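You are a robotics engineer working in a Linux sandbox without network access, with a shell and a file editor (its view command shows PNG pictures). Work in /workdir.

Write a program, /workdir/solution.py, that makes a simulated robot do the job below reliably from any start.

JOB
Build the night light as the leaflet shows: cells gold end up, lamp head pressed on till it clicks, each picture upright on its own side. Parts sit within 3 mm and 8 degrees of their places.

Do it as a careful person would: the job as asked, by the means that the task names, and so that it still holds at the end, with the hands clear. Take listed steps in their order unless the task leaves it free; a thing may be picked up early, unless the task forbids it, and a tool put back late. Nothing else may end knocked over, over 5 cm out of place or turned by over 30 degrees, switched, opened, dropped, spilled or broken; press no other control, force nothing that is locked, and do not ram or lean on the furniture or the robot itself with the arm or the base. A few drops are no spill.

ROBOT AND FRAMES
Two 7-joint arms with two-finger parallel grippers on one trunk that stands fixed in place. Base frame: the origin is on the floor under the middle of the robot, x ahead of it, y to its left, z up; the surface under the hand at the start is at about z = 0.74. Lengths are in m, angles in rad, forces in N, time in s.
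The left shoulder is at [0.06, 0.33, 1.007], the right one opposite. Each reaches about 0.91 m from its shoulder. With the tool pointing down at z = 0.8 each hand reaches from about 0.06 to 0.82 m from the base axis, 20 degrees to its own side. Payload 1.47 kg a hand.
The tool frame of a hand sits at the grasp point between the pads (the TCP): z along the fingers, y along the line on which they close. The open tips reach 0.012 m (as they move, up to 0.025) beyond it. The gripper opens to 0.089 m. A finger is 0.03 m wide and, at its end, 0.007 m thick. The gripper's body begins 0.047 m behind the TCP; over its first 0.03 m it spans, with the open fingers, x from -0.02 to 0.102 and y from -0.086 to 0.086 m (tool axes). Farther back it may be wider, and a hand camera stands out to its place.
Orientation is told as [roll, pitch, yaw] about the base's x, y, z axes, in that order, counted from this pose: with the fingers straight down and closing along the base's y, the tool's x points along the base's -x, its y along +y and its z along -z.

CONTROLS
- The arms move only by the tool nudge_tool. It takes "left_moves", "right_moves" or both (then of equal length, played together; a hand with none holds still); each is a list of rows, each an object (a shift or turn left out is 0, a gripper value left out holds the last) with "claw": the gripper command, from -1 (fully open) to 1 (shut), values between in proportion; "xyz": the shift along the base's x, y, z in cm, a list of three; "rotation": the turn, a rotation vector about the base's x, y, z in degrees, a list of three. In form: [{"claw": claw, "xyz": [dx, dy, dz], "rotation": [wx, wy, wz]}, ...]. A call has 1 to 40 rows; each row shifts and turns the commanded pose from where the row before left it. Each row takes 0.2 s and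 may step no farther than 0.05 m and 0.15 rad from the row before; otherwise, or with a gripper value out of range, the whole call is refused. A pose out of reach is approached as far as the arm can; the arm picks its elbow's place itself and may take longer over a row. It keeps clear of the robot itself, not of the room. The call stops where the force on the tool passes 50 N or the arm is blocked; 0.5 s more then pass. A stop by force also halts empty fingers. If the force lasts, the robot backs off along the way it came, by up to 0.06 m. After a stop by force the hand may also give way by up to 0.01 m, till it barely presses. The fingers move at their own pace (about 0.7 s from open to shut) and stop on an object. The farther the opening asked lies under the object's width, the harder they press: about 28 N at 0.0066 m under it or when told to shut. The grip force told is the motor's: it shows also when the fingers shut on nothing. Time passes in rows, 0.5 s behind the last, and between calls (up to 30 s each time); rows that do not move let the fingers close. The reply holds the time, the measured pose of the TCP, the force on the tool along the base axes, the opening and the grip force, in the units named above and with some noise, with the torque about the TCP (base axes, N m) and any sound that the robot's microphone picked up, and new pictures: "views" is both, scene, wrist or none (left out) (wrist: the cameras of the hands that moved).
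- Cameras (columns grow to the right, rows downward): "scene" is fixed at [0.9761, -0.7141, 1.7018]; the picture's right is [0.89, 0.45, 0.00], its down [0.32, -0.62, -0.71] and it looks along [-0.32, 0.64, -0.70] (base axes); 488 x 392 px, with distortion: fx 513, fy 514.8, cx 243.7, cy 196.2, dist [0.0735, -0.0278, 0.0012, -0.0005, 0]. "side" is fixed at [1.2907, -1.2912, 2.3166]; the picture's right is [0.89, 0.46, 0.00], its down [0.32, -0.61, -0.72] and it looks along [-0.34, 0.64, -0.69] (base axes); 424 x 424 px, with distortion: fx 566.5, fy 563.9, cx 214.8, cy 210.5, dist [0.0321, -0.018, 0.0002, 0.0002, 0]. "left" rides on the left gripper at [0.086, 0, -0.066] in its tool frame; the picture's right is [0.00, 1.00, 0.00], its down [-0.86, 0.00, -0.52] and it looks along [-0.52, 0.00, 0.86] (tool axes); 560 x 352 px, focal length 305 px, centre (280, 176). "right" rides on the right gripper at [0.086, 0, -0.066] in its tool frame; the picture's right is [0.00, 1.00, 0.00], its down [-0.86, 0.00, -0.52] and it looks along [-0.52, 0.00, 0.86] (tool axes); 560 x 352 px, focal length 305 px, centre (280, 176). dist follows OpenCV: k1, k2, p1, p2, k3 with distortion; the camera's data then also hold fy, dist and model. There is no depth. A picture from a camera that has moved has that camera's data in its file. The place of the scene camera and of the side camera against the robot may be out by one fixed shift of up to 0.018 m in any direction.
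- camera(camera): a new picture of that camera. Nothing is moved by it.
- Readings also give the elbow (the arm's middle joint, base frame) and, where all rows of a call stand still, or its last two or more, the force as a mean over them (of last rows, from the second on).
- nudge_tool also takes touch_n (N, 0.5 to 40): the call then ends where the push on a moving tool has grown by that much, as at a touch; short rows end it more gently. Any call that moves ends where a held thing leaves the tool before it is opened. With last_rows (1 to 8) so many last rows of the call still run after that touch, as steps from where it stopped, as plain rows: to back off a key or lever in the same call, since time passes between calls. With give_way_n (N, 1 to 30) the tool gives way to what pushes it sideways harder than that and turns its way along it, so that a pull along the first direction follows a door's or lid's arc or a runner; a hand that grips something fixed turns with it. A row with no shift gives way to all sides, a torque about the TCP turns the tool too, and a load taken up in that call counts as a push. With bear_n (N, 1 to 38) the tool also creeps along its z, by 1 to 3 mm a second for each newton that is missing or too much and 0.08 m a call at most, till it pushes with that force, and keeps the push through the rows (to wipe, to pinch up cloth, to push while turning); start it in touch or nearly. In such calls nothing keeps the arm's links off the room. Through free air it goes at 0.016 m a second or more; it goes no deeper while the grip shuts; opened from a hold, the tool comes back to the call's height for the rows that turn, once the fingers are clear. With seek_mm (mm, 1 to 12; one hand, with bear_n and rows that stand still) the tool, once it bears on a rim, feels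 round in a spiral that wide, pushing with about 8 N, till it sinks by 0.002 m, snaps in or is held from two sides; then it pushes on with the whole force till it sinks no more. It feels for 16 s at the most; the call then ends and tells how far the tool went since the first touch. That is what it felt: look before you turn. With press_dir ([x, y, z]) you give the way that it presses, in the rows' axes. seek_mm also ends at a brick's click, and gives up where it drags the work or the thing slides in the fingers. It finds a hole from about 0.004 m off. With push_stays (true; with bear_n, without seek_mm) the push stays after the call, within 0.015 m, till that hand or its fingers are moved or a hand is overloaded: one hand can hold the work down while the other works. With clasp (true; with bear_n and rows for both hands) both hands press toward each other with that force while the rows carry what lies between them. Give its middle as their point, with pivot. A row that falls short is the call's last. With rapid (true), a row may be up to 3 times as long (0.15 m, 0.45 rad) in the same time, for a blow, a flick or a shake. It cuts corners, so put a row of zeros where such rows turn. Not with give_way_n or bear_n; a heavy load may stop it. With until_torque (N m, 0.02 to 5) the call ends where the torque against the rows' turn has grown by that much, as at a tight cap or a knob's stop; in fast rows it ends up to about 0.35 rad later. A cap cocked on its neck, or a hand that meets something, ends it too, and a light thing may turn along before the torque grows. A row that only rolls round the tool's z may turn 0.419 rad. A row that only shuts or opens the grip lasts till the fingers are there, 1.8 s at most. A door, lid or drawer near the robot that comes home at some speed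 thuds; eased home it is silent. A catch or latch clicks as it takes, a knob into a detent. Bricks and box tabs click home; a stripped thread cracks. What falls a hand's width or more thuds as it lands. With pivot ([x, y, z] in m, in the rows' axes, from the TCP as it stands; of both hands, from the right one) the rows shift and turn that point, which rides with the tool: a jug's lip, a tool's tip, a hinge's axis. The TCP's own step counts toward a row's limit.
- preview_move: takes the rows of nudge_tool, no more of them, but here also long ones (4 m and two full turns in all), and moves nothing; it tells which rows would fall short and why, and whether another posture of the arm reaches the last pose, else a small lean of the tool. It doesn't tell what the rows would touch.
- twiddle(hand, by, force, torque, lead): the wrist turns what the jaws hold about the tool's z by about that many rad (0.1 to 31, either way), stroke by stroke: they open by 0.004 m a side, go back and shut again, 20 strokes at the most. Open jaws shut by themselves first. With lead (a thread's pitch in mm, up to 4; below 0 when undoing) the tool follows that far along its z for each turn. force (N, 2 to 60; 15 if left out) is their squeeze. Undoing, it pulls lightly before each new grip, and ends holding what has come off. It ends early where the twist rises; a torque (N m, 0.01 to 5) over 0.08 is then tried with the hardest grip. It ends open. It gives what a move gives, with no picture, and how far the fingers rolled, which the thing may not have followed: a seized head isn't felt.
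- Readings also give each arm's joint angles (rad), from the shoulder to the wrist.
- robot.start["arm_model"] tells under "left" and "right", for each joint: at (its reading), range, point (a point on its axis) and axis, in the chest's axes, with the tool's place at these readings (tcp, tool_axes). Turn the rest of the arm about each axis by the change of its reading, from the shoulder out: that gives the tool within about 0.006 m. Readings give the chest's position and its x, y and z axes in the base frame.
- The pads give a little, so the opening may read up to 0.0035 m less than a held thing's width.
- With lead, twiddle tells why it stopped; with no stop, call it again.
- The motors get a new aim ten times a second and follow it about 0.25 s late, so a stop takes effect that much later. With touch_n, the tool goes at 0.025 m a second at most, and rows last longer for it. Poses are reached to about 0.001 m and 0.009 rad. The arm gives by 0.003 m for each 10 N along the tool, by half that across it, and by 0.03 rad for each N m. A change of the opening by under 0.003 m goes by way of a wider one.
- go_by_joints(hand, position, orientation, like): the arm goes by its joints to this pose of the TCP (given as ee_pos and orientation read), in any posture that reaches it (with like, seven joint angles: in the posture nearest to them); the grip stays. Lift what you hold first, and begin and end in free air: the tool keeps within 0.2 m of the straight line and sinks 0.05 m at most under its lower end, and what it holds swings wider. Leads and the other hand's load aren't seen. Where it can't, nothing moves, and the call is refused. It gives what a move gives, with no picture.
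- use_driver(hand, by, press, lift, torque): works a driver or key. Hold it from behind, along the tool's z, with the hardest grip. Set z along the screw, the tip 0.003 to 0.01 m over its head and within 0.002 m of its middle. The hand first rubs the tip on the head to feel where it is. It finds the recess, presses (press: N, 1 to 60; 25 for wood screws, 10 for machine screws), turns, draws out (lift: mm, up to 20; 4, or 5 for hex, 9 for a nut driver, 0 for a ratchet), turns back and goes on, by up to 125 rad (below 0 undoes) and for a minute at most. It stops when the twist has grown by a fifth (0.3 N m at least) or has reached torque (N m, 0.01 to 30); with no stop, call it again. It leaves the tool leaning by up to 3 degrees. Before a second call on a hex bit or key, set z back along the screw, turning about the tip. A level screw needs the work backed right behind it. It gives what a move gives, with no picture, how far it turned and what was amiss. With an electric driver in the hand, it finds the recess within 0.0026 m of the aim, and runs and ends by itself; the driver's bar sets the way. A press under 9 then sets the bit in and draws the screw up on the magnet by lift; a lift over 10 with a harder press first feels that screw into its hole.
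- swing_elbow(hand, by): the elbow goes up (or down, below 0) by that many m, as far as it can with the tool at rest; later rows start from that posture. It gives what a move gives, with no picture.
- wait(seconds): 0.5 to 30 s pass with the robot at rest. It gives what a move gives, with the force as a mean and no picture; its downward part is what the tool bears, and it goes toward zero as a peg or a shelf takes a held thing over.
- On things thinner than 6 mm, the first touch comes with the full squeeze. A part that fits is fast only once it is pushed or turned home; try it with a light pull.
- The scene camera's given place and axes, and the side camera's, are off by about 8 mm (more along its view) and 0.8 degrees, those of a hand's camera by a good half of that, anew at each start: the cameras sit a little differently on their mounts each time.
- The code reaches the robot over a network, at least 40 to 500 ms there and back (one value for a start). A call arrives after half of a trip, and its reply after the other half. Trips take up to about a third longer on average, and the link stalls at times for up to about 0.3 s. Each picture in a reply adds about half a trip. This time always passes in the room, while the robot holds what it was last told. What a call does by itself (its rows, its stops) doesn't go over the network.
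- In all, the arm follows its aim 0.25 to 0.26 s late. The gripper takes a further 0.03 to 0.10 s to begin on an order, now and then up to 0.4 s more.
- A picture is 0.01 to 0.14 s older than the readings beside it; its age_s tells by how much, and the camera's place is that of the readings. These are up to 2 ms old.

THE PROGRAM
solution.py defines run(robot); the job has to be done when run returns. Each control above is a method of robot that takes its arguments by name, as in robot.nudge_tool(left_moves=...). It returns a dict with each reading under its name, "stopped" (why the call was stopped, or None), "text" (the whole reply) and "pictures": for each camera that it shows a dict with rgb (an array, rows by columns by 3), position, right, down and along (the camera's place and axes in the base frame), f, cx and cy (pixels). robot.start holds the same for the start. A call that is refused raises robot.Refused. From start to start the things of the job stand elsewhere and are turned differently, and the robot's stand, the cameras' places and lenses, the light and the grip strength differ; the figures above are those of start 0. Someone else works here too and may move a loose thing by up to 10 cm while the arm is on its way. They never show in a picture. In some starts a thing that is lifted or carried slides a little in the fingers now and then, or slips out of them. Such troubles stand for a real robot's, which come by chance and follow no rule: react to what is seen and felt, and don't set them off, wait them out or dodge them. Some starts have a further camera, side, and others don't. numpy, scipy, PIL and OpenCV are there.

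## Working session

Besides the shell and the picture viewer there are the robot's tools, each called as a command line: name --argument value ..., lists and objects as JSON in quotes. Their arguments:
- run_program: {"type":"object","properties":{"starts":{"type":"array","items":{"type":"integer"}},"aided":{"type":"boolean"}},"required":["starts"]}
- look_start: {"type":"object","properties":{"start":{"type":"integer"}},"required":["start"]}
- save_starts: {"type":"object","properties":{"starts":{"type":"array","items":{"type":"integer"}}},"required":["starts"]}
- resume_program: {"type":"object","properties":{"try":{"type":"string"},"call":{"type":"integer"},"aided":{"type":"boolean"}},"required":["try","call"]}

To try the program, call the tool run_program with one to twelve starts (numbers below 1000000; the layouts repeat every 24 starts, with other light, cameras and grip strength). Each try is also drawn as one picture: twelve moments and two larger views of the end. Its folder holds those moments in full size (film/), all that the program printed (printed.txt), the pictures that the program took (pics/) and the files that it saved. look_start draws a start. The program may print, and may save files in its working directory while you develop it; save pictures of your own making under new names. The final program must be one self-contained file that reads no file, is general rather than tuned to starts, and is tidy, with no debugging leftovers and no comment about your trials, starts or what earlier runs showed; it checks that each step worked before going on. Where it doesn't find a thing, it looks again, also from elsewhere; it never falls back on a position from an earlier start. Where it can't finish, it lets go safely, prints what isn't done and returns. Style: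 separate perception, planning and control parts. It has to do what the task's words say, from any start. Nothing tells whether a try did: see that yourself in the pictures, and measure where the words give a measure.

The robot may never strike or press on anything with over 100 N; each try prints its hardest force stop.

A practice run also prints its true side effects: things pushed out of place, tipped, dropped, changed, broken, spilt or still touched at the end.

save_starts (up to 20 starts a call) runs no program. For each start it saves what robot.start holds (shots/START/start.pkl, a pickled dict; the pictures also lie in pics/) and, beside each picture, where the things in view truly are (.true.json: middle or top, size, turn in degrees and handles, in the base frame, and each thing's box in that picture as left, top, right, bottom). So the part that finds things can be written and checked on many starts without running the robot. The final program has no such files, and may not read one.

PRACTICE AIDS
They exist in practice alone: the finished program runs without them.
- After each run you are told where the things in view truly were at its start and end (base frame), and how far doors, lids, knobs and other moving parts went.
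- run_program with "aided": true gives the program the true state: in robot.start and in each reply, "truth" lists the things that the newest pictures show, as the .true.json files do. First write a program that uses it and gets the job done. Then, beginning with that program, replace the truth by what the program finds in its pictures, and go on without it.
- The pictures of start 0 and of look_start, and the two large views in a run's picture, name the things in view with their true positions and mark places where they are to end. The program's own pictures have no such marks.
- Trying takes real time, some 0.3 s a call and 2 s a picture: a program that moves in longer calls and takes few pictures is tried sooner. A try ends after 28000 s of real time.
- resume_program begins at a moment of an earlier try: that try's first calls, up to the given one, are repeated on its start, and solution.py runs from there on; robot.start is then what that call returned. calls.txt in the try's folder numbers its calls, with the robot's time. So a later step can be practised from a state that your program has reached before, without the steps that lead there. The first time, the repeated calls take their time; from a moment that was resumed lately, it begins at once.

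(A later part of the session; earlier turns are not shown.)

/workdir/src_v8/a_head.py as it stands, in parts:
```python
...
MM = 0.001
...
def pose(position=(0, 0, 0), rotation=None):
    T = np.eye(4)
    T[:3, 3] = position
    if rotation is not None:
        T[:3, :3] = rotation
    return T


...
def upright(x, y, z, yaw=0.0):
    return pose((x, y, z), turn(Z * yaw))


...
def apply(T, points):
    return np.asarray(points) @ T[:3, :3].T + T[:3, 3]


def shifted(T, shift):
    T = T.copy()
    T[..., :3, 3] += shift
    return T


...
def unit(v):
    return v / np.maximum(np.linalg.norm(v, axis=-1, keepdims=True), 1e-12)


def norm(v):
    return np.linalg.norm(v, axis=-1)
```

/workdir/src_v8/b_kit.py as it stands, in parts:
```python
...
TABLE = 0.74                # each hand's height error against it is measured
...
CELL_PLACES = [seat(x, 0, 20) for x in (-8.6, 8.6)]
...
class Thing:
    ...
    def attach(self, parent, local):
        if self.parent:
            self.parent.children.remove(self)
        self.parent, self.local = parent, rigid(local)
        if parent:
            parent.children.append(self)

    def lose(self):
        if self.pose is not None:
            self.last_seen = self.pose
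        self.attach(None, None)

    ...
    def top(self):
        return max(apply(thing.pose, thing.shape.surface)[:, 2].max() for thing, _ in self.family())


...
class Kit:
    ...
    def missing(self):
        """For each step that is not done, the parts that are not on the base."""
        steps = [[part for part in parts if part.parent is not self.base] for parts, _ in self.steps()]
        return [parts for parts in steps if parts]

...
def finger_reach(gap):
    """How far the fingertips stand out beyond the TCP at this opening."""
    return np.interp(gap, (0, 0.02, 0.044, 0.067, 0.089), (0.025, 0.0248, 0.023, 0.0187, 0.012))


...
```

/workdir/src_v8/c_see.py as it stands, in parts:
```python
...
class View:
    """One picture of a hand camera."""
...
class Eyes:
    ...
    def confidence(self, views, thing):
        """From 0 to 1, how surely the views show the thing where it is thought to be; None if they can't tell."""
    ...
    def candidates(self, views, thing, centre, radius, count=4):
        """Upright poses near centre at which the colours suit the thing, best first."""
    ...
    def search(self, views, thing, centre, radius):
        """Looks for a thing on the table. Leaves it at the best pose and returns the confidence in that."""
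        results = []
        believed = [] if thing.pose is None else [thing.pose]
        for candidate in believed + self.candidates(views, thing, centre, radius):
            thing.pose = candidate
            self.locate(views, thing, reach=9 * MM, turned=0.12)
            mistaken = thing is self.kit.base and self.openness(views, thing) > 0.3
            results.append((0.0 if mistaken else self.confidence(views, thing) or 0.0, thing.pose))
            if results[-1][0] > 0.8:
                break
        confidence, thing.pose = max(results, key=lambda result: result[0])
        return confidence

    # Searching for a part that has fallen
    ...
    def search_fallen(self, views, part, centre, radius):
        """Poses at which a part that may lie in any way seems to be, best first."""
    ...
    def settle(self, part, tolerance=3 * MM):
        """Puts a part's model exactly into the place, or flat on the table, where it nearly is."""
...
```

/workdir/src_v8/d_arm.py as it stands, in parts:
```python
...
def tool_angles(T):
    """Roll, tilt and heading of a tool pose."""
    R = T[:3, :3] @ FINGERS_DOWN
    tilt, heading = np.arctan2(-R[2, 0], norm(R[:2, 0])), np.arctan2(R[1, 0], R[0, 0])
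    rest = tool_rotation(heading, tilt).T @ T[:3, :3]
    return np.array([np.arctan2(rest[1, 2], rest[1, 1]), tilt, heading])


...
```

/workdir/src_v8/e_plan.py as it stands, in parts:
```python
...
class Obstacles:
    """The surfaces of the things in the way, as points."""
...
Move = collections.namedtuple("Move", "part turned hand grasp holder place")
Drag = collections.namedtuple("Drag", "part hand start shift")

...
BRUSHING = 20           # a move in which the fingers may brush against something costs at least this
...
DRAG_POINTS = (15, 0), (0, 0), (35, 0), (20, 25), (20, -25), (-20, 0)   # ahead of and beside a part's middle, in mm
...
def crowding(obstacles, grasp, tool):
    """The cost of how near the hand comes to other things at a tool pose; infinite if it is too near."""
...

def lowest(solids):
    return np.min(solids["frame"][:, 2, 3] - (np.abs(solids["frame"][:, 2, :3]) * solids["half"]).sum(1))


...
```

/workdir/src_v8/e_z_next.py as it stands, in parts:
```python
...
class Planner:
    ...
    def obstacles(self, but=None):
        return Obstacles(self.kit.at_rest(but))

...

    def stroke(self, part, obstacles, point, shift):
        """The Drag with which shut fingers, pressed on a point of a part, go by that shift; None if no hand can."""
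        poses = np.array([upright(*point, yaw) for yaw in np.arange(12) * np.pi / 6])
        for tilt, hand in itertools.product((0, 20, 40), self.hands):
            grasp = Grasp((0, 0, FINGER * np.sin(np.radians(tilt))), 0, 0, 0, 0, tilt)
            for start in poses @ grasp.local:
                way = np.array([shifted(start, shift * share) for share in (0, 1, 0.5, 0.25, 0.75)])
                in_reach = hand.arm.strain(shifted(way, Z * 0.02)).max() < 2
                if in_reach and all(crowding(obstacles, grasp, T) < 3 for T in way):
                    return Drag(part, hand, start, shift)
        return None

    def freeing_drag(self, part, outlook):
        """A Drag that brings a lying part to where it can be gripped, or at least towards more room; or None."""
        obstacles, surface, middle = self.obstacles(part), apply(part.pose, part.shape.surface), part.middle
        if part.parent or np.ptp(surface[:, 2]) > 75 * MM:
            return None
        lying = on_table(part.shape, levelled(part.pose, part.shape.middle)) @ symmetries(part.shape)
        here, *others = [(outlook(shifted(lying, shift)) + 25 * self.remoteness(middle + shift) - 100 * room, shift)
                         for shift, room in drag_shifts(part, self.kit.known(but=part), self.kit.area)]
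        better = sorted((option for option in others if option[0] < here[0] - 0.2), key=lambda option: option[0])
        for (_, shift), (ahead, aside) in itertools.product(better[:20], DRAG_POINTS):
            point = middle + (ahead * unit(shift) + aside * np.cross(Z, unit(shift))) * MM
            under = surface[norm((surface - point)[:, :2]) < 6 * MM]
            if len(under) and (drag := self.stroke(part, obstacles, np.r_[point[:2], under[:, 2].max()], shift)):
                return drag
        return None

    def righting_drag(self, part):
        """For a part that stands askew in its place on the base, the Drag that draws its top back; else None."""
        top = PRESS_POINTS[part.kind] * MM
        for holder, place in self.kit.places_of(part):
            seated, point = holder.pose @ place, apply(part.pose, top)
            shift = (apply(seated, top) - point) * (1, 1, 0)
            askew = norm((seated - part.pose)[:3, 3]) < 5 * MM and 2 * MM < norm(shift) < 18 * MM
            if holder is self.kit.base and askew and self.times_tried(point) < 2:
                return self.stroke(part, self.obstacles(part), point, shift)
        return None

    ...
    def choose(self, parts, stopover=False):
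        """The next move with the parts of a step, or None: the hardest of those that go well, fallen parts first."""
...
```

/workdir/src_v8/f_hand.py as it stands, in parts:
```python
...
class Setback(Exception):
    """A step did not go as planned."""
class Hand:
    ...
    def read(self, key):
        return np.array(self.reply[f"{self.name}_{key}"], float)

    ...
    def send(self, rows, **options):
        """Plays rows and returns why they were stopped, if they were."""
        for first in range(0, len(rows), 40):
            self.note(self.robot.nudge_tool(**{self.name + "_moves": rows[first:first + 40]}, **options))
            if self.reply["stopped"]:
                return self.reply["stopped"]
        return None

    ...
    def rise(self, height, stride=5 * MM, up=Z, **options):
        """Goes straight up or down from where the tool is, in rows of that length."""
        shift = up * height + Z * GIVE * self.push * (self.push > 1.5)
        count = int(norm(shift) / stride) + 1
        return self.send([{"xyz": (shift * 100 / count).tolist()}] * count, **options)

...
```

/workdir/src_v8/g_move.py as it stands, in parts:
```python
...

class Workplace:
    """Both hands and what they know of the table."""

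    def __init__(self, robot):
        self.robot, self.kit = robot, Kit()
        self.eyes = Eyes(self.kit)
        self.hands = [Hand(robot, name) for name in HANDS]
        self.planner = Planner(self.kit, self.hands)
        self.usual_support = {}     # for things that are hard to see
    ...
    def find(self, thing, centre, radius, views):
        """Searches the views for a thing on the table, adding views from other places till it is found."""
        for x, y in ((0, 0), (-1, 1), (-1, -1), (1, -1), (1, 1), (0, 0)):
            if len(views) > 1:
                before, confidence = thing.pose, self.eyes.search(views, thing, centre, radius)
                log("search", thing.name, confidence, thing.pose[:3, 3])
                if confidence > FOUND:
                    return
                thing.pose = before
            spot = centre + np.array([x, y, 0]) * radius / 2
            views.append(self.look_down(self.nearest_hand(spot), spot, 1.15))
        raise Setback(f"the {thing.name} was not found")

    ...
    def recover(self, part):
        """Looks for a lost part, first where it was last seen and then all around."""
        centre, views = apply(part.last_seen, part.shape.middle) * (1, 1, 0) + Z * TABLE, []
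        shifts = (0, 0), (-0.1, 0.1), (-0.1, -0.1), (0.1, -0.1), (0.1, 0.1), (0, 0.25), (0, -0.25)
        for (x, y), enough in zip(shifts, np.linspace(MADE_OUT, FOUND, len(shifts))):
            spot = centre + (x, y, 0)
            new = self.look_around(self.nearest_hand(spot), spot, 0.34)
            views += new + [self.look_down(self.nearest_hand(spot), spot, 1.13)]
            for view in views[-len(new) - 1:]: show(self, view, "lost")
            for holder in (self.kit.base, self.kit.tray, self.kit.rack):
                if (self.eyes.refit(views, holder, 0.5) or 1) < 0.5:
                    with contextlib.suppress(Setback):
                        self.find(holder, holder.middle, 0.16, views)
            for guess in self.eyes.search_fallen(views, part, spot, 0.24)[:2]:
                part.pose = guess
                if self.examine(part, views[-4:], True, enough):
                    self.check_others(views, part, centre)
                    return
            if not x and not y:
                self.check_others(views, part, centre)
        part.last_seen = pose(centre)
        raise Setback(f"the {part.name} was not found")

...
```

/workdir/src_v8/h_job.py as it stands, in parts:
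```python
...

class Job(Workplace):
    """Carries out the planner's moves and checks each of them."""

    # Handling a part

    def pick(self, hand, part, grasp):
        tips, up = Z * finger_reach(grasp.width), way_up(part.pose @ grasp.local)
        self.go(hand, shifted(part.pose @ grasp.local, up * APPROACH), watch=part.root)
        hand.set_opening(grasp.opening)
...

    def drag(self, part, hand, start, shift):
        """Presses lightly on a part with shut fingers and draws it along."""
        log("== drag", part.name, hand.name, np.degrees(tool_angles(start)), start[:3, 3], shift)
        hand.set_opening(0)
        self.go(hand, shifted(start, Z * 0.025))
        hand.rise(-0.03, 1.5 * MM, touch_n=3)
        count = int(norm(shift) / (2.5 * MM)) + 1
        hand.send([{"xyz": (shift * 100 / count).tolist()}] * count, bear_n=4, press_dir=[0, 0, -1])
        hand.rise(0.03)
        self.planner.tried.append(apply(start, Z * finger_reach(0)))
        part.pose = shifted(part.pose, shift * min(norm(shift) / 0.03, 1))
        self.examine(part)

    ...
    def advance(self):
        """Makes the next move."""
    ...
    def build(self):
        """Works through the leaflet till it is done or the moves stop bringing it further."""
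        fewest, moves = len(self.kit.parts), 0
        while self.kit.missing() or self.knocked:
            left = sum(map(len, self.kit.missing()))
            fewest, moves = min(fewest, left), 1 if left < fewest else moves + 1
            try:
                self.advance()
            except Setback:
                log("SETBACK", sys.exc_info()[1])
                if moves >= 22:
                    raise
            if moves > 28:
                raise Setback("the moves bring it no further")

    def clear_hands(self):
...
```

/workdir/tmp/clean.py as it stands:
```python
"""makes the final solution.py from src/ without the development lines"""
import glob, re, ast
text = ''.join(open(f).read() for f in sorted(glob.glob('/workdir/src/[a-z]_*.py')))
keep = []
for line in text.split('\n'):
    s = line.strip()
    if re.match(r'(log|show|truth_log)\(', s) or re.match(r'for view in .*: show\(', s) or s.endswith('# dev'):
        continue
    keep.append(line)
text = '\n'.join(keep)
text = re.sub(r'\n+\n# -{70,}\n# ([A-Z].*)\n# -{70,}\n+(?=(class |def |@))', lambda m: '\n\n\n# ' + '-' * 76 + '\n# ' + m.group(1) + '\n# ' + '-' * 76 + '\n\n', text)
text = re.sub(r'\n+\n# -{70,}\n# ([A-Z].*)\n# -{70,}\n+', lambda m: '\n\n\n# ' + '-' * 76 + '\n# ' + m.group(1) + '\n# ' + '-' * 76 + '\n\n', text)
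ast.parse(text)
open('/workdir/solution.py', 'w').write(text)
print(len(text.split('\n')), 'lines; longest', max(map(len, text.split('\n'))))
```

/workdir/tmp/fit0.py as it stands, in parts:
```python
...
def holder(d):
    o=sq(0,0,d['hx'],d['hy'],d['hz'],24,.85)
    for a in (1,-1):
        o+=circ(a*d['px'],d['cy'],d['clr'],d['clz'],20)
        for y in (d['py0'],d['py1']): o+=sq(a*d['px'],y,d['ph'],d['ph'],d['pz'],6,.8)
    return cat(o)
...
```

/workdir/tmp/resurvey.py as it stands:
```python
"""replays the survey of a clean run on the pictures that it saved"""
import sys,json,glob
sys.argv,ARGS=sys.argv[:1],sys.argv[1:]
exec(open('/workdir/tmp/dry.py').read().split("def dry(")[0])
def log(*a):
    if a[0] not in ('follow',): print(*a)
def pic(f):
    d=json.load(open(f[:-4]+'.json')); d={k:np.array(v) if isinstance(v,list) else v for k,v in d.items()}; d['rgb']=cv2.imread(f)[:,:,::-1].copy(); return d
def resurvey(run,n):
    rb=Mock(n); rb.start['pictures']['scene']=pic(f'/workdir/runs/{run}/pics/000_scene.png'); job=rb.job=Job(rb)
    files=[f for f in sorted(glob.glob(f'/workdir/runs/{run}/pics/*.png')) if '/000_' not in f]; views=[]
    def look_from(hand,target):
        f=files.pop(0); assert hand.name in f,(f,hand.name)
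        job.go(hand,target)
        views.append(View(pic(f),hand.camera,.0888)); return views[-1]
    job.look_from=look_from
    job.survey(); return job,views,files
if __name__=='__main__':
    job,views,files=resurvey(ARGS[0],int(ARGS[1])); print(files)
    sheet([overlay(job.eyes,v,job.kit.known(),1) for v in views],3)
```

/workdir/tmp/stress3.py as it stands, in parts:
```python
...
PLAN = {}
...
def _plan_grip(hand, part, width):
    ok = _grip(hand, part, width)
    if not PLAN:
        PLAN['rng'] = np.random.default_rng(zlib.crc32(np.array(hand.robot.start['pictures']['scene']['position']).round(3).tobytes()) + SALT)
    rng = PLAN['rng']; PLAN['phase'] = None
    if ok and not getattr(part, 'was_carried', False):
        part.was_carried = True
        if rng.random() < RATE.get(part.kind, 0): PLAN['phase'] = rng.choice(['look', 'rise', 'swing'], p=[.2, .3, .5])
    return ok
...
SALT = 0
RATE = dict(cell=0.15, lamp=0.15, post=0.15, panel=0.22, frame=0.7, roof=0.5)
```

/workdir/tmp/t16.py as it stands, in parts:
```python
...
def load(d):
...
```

View /workdir/tmp/m.png

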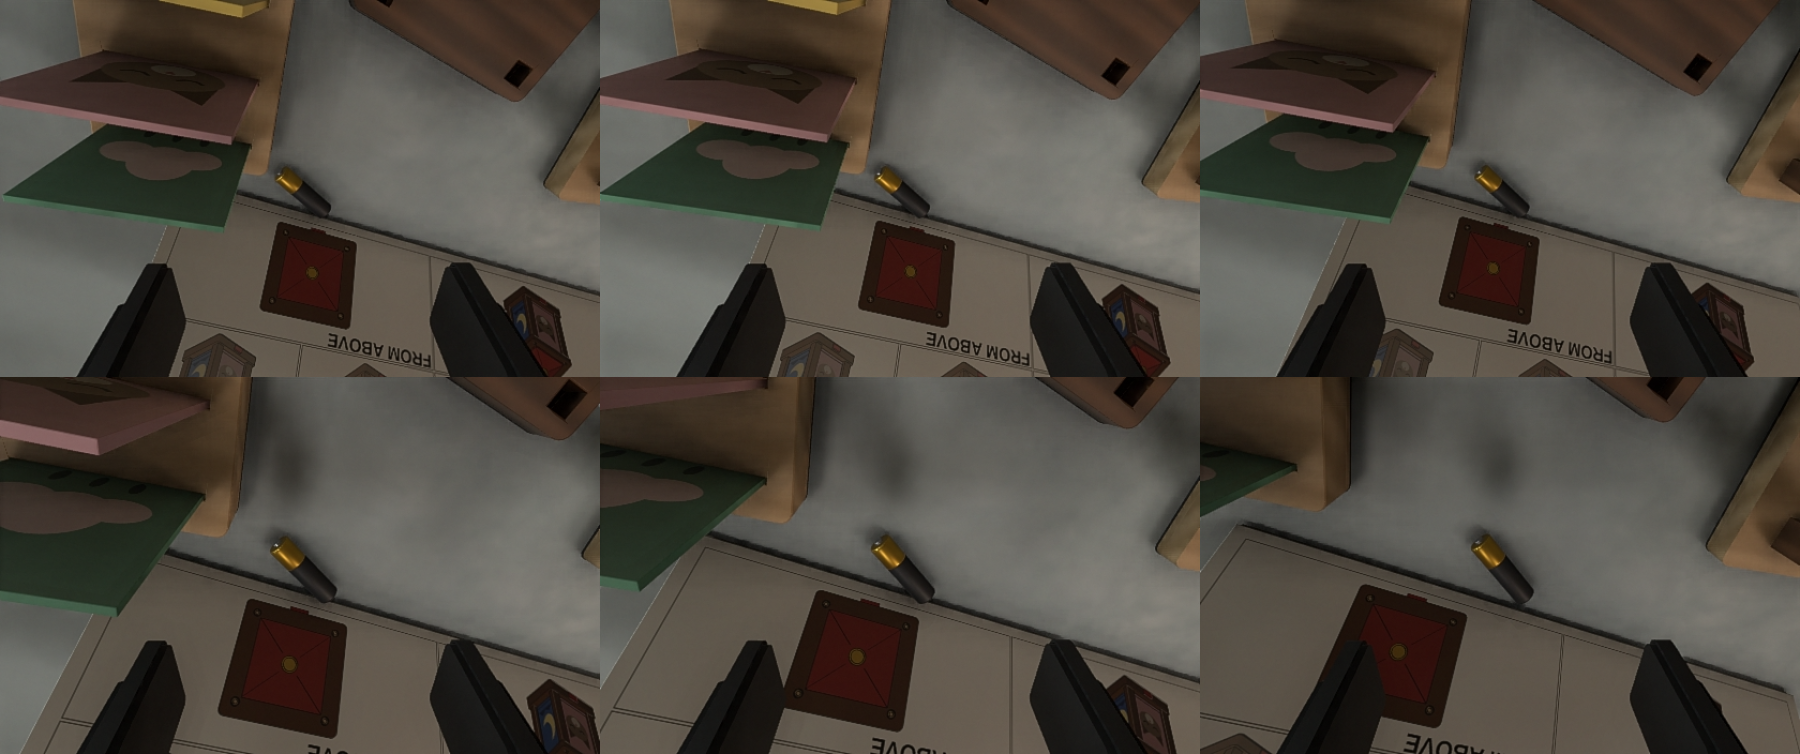

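```bash
cd /workdir; python3 - <<'E'
import re
p='src/e_plan.py'; s=open(p).read()
s=s.replace('''def lowest(solids):''','''def drag_points(part, shift):
    """Where shut fingers can be set to move a lying part that way: on top of it, or first behind it if it rolls."""
    surface, middle, ahead = apply(part.pose, part.shape.surface), part.middle, unit(shift)
    aside, points = np.cross(Z, ahead), []
    if not part.shape.period:
        in_line = surface[np.abs((surface - middle) @ aside) < 7 * MM]
        back = ((in_line - middle) @ ahead).min()
        points += [middle + (back - gap) * ahead - 4 * MM * Z for gap in (9 * MM, 18 * MM)]
    for along, across in DRAG_POINTS:
        point = middle + (along * ahead + across * aside) * MM
        under = surface[norm((surface - point)[:, :2]) < 6 * MM]
        if len(under):
            points.append(np.r_[point[:2], under[:, 2].max()])
    return points


def lowest(solids):''')
open('/tmp/e_plan_try.py','w').write(s)
E
cat build.sh; sed -n 1,60p tmp/dry.py | cut -c1-200
```

```text
#!/bin/bash
# build.sh [extra files]: concatenates the source into solution.py
cd /workdir; cat src/[a-z]_*.py "$@" > solution.py; python3 -m py_compile solution.py && wc -l solution.py
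"""kinematic dry run of the whole job with ideal arms and no vision"""
import sys,pickle,glob,time,copy
sys.path.insert(0,'/workdir/tmp')
exec(open('/workdir/tmp/dev.py').read())
for f in sorted(glob.glob('/workdir/src/[g-z]_*.py')): exec(compile(open(f).read(),f,'exec'))
OUT=[]
def log(*a):
    if a[0]=='cost': OUT.append('%.1f'%a[1])
    if a[0]=='==': OUT[-1]=f"{a[1][:2]}{a[2][0].upper()}{a[3][1]:.0f}{'e' if a[4]>.08 else ''}:"+OUT[-1]
    if a[0]=='SETBACK': OUT.append('<<%s>>'%a[1])
def show(*a): pass
def truth_log(*a): pass
class Mock:
    Refused=KeyError
    def __init__(s,n):
        s.start=pickle.load(open(f'/workdir/shots/{n}/start.pkl','rb')); s.state={k:v for k,v in s.start.items() if k!='pictures'}; s.arms={h:Arm(s.start,h) for h in HANDS}; s.job=None; s.calls=0; s.l
    def get(s,h):
        r,t,y=s.state[h+'_orientation']; return pose(s.state[h+'_ee_pos'],tool_rotation(y,t,r))
    def set(s,h,T):
        s.state[h+'_ee_pos']=T[:3,3]; s.state[h+'_orientation']=tool_angles(T); s.state[h+'_joint angles']=s.arms[h].posture(T)[0]
        if s.arms[h].posture(T)[1]<.002: OUT.append('<<reach %.0f>>'%(s.arms[h].posture(T)[1]*1000))
    def nudge_tool(s,**kw):
        h='left' if 'left_moves' in kw else 'right'; T=s.get(h); s.calls+=1; s.looks+='views' in kw
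        hand=s.job.hands[HANDS.index(h)]
        for r in kw[h+'_moves']:
            T=pose(T[:3,3]+np.array(r.get('xyz',[0,0,0]))/100,turn(np.radians(r.get('rotation',[0.,0,0])))@T[:3,:3])
            if 'claw' in r: s.state[h+'_finger_gap']=max(.0445*(1-r['claw']),s.width if r['claw']==1 else 0)
        if 'touch_n' in kw and hand.held and sum(r['xyz'][2] for r in kw[h+'_moves'])<0 and 'rotation' not in r and s.short==0: T=shifted(T,Z*OVERSHOOT)
        s.set(h,T); return dict(s.state,stopped=None)
    def go_by_joints(s,hand,position,orientation,like):
        s.calls+=1; r,t,y=orientation; s.set(hand,pose(position,tool_rotation(y,t,r))); return dict(s.state,stopped=None)
def dry(n,change=None):
    OUT.clear(); rb=Mock(n); job=rb.job=Job(rb); kit=job.kit; truth=truth_poses(n); E=job.eyes
    if change: change(truth)
    def search(views,thing,c,r):
        thing.pose=([truth[k] for k in truth if getattr(kit,k) is thing]+[upright(3,3,TABLE)])[0]; return 1
    def sort(views):
        P=list(kit.panels.values()); kit.panels=dict(moon=P[0],star=P[1],cat=P[2],cloud=P[3])
        for k,p in kit.panels.items(): p.name=k+' panel'
        OUT.append('views%d/%d'%tuple(sum(v.camera is h.camera for v in views) for h in job.hands))
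    E.search=search; E.fit=E.locate=E.find_tab=E.find_grooves=lambda *a,**k:None; E.sort_panels=sort
    E.support=lambda *a:(1,100); E.refit=E.confidence=E.in_hand=E.calibrate=lambda *a:1; E.height_in_place=lambda *a:(0,1)
    pick=job.pick
    def p2(hand,part,grasp): rb.width=grasp.width; rb.short=grasp.short; pick(hand,part,grasp)
    job.pick=p2; t0=time.time()
    try: job.build()
    except Setback as e: OUT.append('FAIL')
    out=[o for i,o in enumerate(OUT) if i==0 or o!=OUT[i-1] or o[0]!='<']
    print(n,'%.0fs'%(time.time()-t0),rb.calls,rb.looks,' '.join(out),flush=True)
if __name__=='__main__':
    for n in sys.argv[1:]: dry(int(n))
```

```bash
cd /workdir && python3 - <<'E'
def sub(p,a,b):
    s=open(p).read(); assert s.count(a)==1,(p,a,s.count(a)); open(p,'w').write(s.replace(a,b))
sub('src/e_plan.py','''Drag = collections.namedtuple("Drag", "part hand start shift")''','''Drag = collections.namedtuple("Drag", "part hand start shift on_top")''')
sub('src/e_plan.py','''def lowest(solids):''','''def drag_holds(part, shift):
    """Where shut fingers can be set to move a lying part that way: each a cost, a point, and whether that is on top.

    A round part would roll out from under them, so it is better pushed from behind.
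    """
    surface, middle, ahead = apply(part.pose, part.shape.surface), part.middle, unit(shift)
    aside, holds = np.cross(Z, ahead), []
    rolls = not part.shape.period and abs(aside @ part.pose[:3, 2]) > 0.5
    if rolls:
        back = ((surface - middle) @ ahead)[np.abs((surface - middle) @ aside) < 7 * MM].min()
        holds += [(0, middle + (back - gap * MM) * ahead - 4 * MM * Z, False) for gap in (10, 19)]
    for along, across in DRAG_POINTS:
        point = middle + (along * ahead + across * aside) * MM
        under = surface[norm((surface - point)[:, :2]) < 6 * MM]
        if len(under):
            holds.append((BRUSHING * rolls, np.r_[point[:2], under[:, 2].max()], True))
    return holds


def lowest(solids):''')
sub('src/e_z_next.py','''    def stroke(self, part, obstacles, point, shift):
        """The Drag with which shut fingers, pressed on a point of a part, go by that shift; None if no hand can."""
        poses = np.array([upright(*point, yaw) for yaw in np.arange(12) * np.pi / 6])
''','''    def stroke(self, part, obstacles, shift, point, on_top=True):
        """The Drag with which shut fingers go by a shift from a point on or behind a part; None if no hand can."""
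        poses, itself = np.array([upright(*point, yaw) for yaw in np.arange(12) * np.pi / 6]), Obstacles([part])
''')
sub('src/e_z_next.py','''                if in_reach and all(crowding(obstacles, grasp, T) < 3 for T in way):
                    return Drag(part, hand, start, shift)
''','''                if (in_reach and (on_top or crowding(itself, grasp, start) < 3)
                        and all(crowding(obstacles, grasp, T) < 3 for T in way)):
                    return Drag(part, hand, start, shift, on_top)
''')
sub('src/e_z_next.py','''        for (_, shift), (ahead, aside) in itertools.product(better[:20], DRAG_POINTS):
            point = middle + (ahead * unit(shift) + aside * np.cross(Z, unit(shift))) * MM
            under = surface[norm((surface - point)[:, :2]) < 6 * MM]
            if len(under) and (drag := self.stroke(part, obstacles, np.r_[point[:2], under[:, 2].max()], shift)):
                return drag
''','''        holds = [(cost + extra, shift, *hold) for cost, shift in better[:20] for extra, *hold in drag_holds(part, shift)]
        for _, *hold in sorted(holds, key=lambda option: option[0]):
            if drag := self.stroke(part, obstacles, *hold):
                return drag
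''')
sub('src/e_z_next.py','''self.stroke(part, self.obstacles(part), point, shift)''','''self.stroke(part, self.obstacles(part), shift, point)''')
sub('src/h_job.py','''    def drag(self, part, hand, start, shift):
        """Presses lightly on a part with shut fingers and draws it along."""
        log("== drag", part.name, hand.name,''','''    def drag(self, part, hand, start, shift, on_top):
        """Moves a part along with shut fingers, which either press lightly on top of it or push it ahead."""
        log("== drag", on_top, part.name, hand.name,''')
sub('src/h_job.py','''        hand.rise(-0.03, 1.5 * MM, touch_n=3)
        count = int(norm(shift) / (2.5 * MM)) + 1
        hand.send([{"xyz": (shift * 100 / count).tolist()}] * count, bear_n=4, press_dir=[0, 0, -1])
''','''        hand.rise(-0.025 - 5 * MM * on_top, 1.5 * MM, touch_n=3)
        count = int(norm(shift) / (2.5 * MM)) + 1
        options = {"bear_n": 4, "press_dir": [0, 0, -1]} if on_top else {"touch_n": 4}
        hand.send([{"xyz": (shift * 100 / count).tolist()}] * count, **options)
''')
E
cat > tmp/t44.py <<'E'
import sys; sys.argv=sys.argv[:1]
src=open('/workdir/tmp/resurvey.py').read().split("if __name__")[0]
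exec(src)
_log=log
def log(*a):
    if a[0] in('cost',): print(*a)
job,views,files=resurvey('026_start197',197%24); kit=job.kit; left=job.hands[0]
V=[View(pic(f'/workdir/runs/026_start197/pics/{n}_left.png'),left.camera,.0888) for n in (116,119,123)]
cell=kit.cells[0]; cell.lose(); kit.cells[1].attach(kit.base,CELL_PLACES[0])
g=job.eyes.search_fallen(V,cell,np.array([.72,.13,TABLE]),.1); cell.pose=g[0]; job.eyes.settle(cell); print(cell.middle,cell.pose[:3,2])
for k in range(3):
    t=time.time(); m=job.planner.choose([cell]); print(type(m).__name__,time.time()-t)
    if not isinstance(m,Drag): print(m.hand.name,m.holder and m.holder.name); break
    print(m.hand.name,np.degrees(tool_angles(m.start)),apply(m.start,Z*finger_reach(0)),m.shift,m.on_top)
    cell.pose=shifted(cell.pose,m.shift)
E
python3 tmp/t44.py
```

```text
[0.734 0.129 0.747] [ 0.161 -0.987 -0.   ]
cost 20
Drag 15.415438652038574
left [  0.  -0. -60.] [0.721 0.136 0.75 ] [-0.121  0.07   0.   ] True
cost 1.8859319422425074
Move 0.44159460067749023
left post holder
```

```bash
cd /workdir && cp src_v8/e_plan.py src_v8/e_z_next.py src_v8/h_job.py src/ && python3 - <<'E'
def sub(p,a,b):
    s=open(p).read(); assert s.count(a)==1,(p,a,s.count(a)); open(p,'w').write(s.replace(a,b))
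sub('src/e_plan.py','''Drag = collections.namedtuple("Drag", "part hand start shift")''','''Drag = collections.namedtuple("Drag", "part hand start shift gain")''')
sub('src/e_plan.py','''def lowest(solids):''','''def drag_strokes(part, shift):
    """Ways to draw a lying part towards a shift: each a point to press on, the fingers' shift and the part's.

    A round part rolls at half the fingers' pace, so the stroke has to end before they run off its crest.
    """
    surface, middle, ahead = apply(part.pose, part.shape.surface), part.middle, unit(shift)
    across = np.cross(Z, part.pose[:3, 2]) * (not part.shape.period)
    rolled = across * (across @ shift)
    if norm(rolled) > 0.2 * norm(shift):
        crest = np.r_[middle[:2], surface[:, 2].max()]
        shares = [(behind, min(2 * (behind + 9 * MM) / norm(rolled), 1)) for behind in (10 * MM, 5 * MM, 0)]
        return [(crest - behind * unit(rolled), share * shift, share * (shift - rolled / 2)) for behind, share in shares]
    strokes = []
    for along, aside in DRAG_POINTS:
        point = middle + (along * ahead + aside * np.cross(Z, ahead)) * MM
        under = surface[norm((surface - point)[:, :2]) < 6 * MM]
        if len(under):
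            strokes.append((np.r_[point[:2], under[:, 2].max()], shift, shift))
    return strokes


def lowest(solids):''')
sub('src/e_z_next.py','''    def stroke(self, part, obstacles, point, shift):
        """The Drag with which shut fingers, pressed on a point of a part, go by that shift; None if no hand can."""
        poses = np.array([upright(*point, yaw) for yaw in np.arange(12) * np.pi / 6])
''','''    def stroke(self, part, obstacles, point, shift, gain):
        """The Drag with which shut fingers, pressed on a point of a part, go by that shift; None if no hand can."""
        lengthwise_first = sorted(np.arange(12) * np.pi / 6, key=lambda yaw: abs(np.sin(yaw)))
        poses = np.array([upright(*point, np.arctan2(shift[1], shift[0]) + yaw) for yaw in lengthwise_first])
''')
sub('src/e_z_next.py','''                    return Drag(part, hand, start, shift)
''','''                    return Drag(part, hand, start, shift, gain)
''')
sub('src/e_z_next.py','''        for (_, shift), (ahead, aside) in itertools.product(better[:20], DRAG_POINTS):
            point = middle + (ahead * unit(shift) + aside * np.cross(Z, unit(shift))) * MM
            under = surface[norm((surface - point)[:, :2]) < 6 * MM]
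            if len(under) and (drag := self.stroke(part, obstacles, np.r_[point[:2], under[:, 2].max()], shift)):
                return drag
        return None
''','''        drags = (self.stroke(part, obstacles, *way) for _, shift in better[:20] for way in drag_strokes(part, shift))
        return next(filter(None, drags), None)
''')
sub('src/e_z_next.py','''self.stroke(part, self.obstacles(part), point, shift)''','''self.stroke(part, self.obstacles(part), point, shift, shift * norm(shift) / 0.03)''')
sub('src/h_job.py','''    def drag(self, part, hand, start, shift):
        """Presses lightly on a part with shut fingers and draws it along."""
''','''    def drag(self, part, hand, start, shift, gain):
        """Presses lightly on a part with shut fingers and draws them along, which should move the part by gain."""
''')
sub('src/h_job.py','''shifted(part.pose, shift * min(norm(shift) / 0.03, 1))''','''shifted(part.pose, gain)''')

# vain searches
sub('src/g_move.py','''class Workplace:''','''class NotFound(Setback):
    """A thing was searched for in vain."""


class Workplace:''')
sub('src/g_move.py','''        raise Setback(f"the {thing.name} was not found")''','''        raise NotFound(f"the {thing.name} was not found")''')
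sub('src/g_move.py','''        part.last_seen = pose(centre)
        raise Setback(f"the {part.name} was not found")''','''        inwards = unit(np.r_[self.kit.area.mean(0) - centre[:2], 0])
        part.last_seen = pose(centre + 0.03 * inwards)      # so that the next search looks from other places
        raise NotFound(f"the {part.name} was not found")''')
sub('src/h_job.py','''        fewest, moves = len(self.kit.parts), 0
        while self.kit.missing() or self.knocked:
            left = sum(map(len, self.kit.missing()))
            fewest, moves = min(fewest, left), 1 if left < fewest else moves + 1
            try:
                self.advance()
            except Setback:
                log("SETBACK", sys.exc_info()[1])
                if moves >= 22:
                    raise
            if moves > 28:
                raise Setback("the moves bring it no further")
''','''        fewest = np.inf
        while self.kit.missing() or self.knocked:
            left = sum(map(len, self.kit.missing()))
            if left < fewest:
                fewest, moves, searches = left, 0, 0
            moves += 1
            if moves > MOST_MOVES:
                raise Setback("the moves bring it no further")
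            try:
                self.advance()
            except Setback as setback:
                log("SETBACK", setback)
                searches += isinstance(setback, NotFound)
                if moves == MOST_MOVES or searches == MOST_SEARCHES:
                    raise
''')
sub('src/h_job.py','''class Job(Workplace):''','''MOST_MOVES = 36     # how many moves it may take to fit one more part
MOST_SEARCHES = 7   # how many of these may be searches in vain


class Job(Workplace):''')
sub('src/c_see.py','''        for candidate in believed + self.candidates(views, thing, centre, radius):
            thing.pose = candidate
''','''        for rank, candidate in enumerate(believed + self.candidates(views, thing, centre, radius)):
            thing.pose = candidate
''')
sub('src/c_see.py','''            results.append((0.0 if mistaken else self.confidence(views, thing) or 0.0, thing.pose))
            if results[-1][0] > 0.8:
                break
        confidence, thing.pose = max(results, key=lambda result: result[0])
        return confidence
''','''            confidence = 0.0 if mistaken else self.confidence(views, thing) or 0.0
            results.append((confidence - 0.02 * rank, confidence, thing.pose))
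            if confidence > 0.8:
                break
        _, confidence, thing.pose = max(results, key=lambda result: result[0])
        return confidence
''')
E
sed -i 's/,m.on_top)/,m.gain)/; s/shifted(cell.pose,m.shift)/shifted(cell.pose,m.gain)/; s/range(3)/range(8)/' tmp/t44.py; python3 tmp/t44.py
```

```text
[0.734 0.129 0.747] [ 0.161 -0.987 -0.   ]
cost 20
Drag 13.741904973983765
left [ 0. -0. -0.] [0.743 0.131 0.754] [-0.043  0.025  0.   ] [-0.024  0.028  0.   ]
cost 5.505683578033345
Move 11.356010675430298
left None
```

```bash
cd /workdir && python3 - <<'E'
def sub(p,a,b):
    s=open(p).read(); assert s.count(a)==1,(p,a,s.count(a)); open(p,'w').write(s.replace(a,b))
sub('src/e_plan.py','''        shares = [(behind, min(2 * (behind + 9 * MM) / norm(rolled), 1)) for behind in (10 * MM, 5 * MM, 0)]
        return [(crest - behind * unit(rolled), share * shift, share * (shift - rolled / 2)) for behind, share in shares]
''','''        shares = [(behind, min((behind + 9 * MM) / norm(rolled), 1)) for behind in (10 * MM, 5 * MM, 0)]
        return [(crest - behind * unit(rolled), share * (shift + rolled), share * shift) for behind, share in shares]
''')
E
python3 tmp/t44.py; python3 tmp/dry.py 0 7 19 20; cat tmp/harness.py | head -70 | cut -c1-220
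```

```text
[0.734 0.129 0.747] [ 0.161 -0.987 -0.   ]
cost 20
Drag 14.364181995391846
left [ 0.   -0.   47.04] [0.743 0.131 0.754] [-0.04   0.009  0.   ] [-0.021  0.012  0.   ]
cost 5.478353605590389
Move 11.081255197525024
left None
0 6s 263 84 views8/5 ceL-12:0.2 ceR-0:0.6 laR-0:0.0 poL-0:0.1 poL-0:0.0 poL-0:0.0 poL-0:0.0 clR30e:1.5 stL24:0.6 caL24:1.0 moR12:0.3 toR-0:0.0 roR-0:0.0
7 5s 264 85 views8/5 ceL-12:0.3 ceL-0:0.6 laL-0:0.0 poL-0:0.0 poL-0:0.0 poL-0:0.0 poL-0:0.0 clR-0:0.2 stR-0:0.1 caR-0:0.1 moR-0:0.1 toR-0:0.0 roR-0:0.0
19 7s 253 82 views8/5 ceL-12:0.3 ceL-0:0.5 laR-0:0.1 poR12:0.1 poR-0:0.1 poR12:0.1 poR-0:0.0 clR30e:2.4 stR12e:1.0 caR22e:1.3 moR12:0.2 toR-0:0.0 roR-0:0.0
20 5s 255 82 views8/5 ceL-12:0.3 ceL-0:0.5 laR-0:0.1 poL24:0.7 poR-0:0.1 poL-0:0.1 poL-0:0.0 clR27e:1.6 stR12e:0.9 caR22e:1.1 moR12:0.2 toR-0:0.0 roR-0:0.0

# ---- development harness ----
import pickle, sys, time, traceback
np.set_printoptions(precision=2, suppress=True, linewidth=200)
LOG = open('log.txt', 'w'); T0 = time.time(); SHOWN = []
def fmt(a):
    if isinstance(a, (float, np.floating)): return f'{a:.4g}'
    if isinstance(a, (tuple, list)): return '(' + ' '.join(map(fmt, a)) + ')'
    if isinstance(a, np.ndarray) and a.size and np.abs(a).max() < 1.3 and a.shape == (3,): return np.array2string(a, precision=4)
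    return str(a)
NOTED = []
def log(*a):
    LOG.write(' '.join(map(fmt, a)) + '\n'); LOG.flush()
    if a[0] in ('SETBACK', '  MISS') and (a[0] == '  MISS' or str(a[1]) not in NOTED[-1:]): NOTED.append(str(a[1]) if len(a) > 1 else 'miss')
_init = View.__init__
def _keep(self, picture, camera, gap, load=()): _init(self, picture, camera, gap, load); self.picture, self.gap = picture, gap
View.__init__ = _keep
STATES = open('states.seq', 'wb')
def show(job, view, name, s=1.6):
    hand = [h for h in job.hands if h.camera is view.camera][0]; T = job.kit.things
    pickle.dump(dict(name=name, pic=view.picture, err=hand.camera.error.copy(), gap=view.gap, tool=view.tool, hand=hand.name,
        things=[(t.name, t.pose, T.index(t.parent) if t.parent in T else 'hand' if t.parent else None) for t in T]), STATES); STATES.flush()
    im = cv2.resize((255 * (np.clip(view.image[:, :, ::-1], 0, 255) / 255.) ** .65).astype(np.uint8), None, fx=s, fy=s, interpolation=cv2.INTER_CUBIC)
    for t in job.kit.known():
        P, n = job.eyes.edges(view, t, False); sh, st = job.eyes.measure(view, P, n, 2)
        for p, a, b in zip(view.project(P), sh, st): cv2.circle(im, tuple((((p + .5) * s - .5) * 8).round().astype(int).tolist()), 8, (0, 255, 0) if abs(a) < 1.1 and b > .04 else (0, 0, 255), -1, cv2.LINE_AA, 3)
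    SHOWN.append(name); cv2.imwrite(f'o{len(SHOWN):03d}_{name}.jpg', im, [cv2.IMWRITE_JPEG_QUALITY, 90]); log('   shown', len(SHOWN), name)
class Spy:
    def __init__(self, robot): self.r = robot; self.start = robot.start; self.Refused = robot.Refused; self.n = 0; self.rec = open('replies.pkl', 'wb'); pickle.dump(('start', {}, robot.start), self.rec)
    def __getattr__(self, k):
        def call(**kw):
            r = getattr(self.r, k)(**kw); self.n += 1; self.last = r
            pickle.dump((k, kw, r), self.rec); self.rec.flush()
            h = next((h for h in HANDS if h + '_moves' in kw), kw.get('hand'))
            if h and h + '_ee_pos' in r:
                rows = kw.get(h + '_moves', []); d = np.sum([x.get('xyz', [0, 0, 0]) for x in rows] + [[0, 0, 0]], 0) * 10
                o = {a: b for a, b in kw.items() if not a.endswith('_moves')} if k == 'nudge_tool' else f"{k} e{np.round((np.array(r[h + '_ee_pos']) - kw.get('position', 0)) * 1000, 1)} q{np.round(r[h + '_joint angles'],
                extra = [l[:110] for l in r['text'].split('\n') if l and not l.startswith(('t:', 'left_', 'right_', 'chest', 'stopped')) and 'joints allow' not in l]
                log(f'      #{self.n} {h[0]} {len(rows)}r', np.round(d, 1), [x['claw'] for x in rows if 'claw' in x] or '', o or '', '->', (np.array(r[h + '_ee_pos']) * 1000).round(1), 'F', np.round(r.get(h + '_mean forc
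            return r
        return call
def truth_log(job, name):
    log('time', time.time() - T0, job.robot.last['t'])
    for t in job.robot.last.get('truth') or []:
        if name in t['name']: log('   truth', t['name'], np.array(t['centre']), t.get('yaw'), t.get('tilt'), t.get('foot_top_z'))
def save_job(job, tag):
    T = job.kit.things
    pickle.dump(dict(tag=tag, call=job.robot.n, cams=[h.camera.error.copy() for h in job.hands], bias=[h.bias.copy() for h in job.hands], area=job.kit.area,
        active=[h.active for h in job.hands], things=[(t.name, t.local, T.index(t.parent) if t.parent in T else None, t.last_seen) for t in T]), JOBS); JOBS.flush()
JOBS = open('jobs.seq', 'wb')
_advance = Job.advance
def _adv(job):
    save_job(job, 'step'); log('STEP call', job.robot.n); return _advance(job)
Job.advance = _adv
_run = run
def run(robot):
    import os
    log('cwd', os.getcwd())
    _run(Spy(robot))
    if NOTED: print('; '.join(NOTED)[:400])
```

```bash
cd /workdir && python3 - <<'E'
import json
p=json.load(open('runs/026_start197/pics/000_scene.json'))['position']; print(p)
s=open('tmp/stress3.py').read()
s=s.replace("RATE = dict(cell=0.15, lamp=0.15, post=0.15, panel=0.22, frame=0.7, roof=0.5)","RATE = dict(cell=0.25, lamp=0.25, post=0.12, panel=0.28, frame=0.1, roof=0.15)")
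s=s.replace("    rng = PLAN['rng']; PLAN['phase'] = None\n",f"    if norm(np.array(hand.robot.start['pictures']['scene']['position']) - {p}) < 0.001: return ok\n    rng = PLAN['rng']; PLAN['phase'] = None\n")
open('tmp/stress4.py','w').write(s)
E
./build.sh tmp/harness.py tmp/stress4.py
```

```text
[0.5975, -0.534, 1.4653]
2550 solution.py
```

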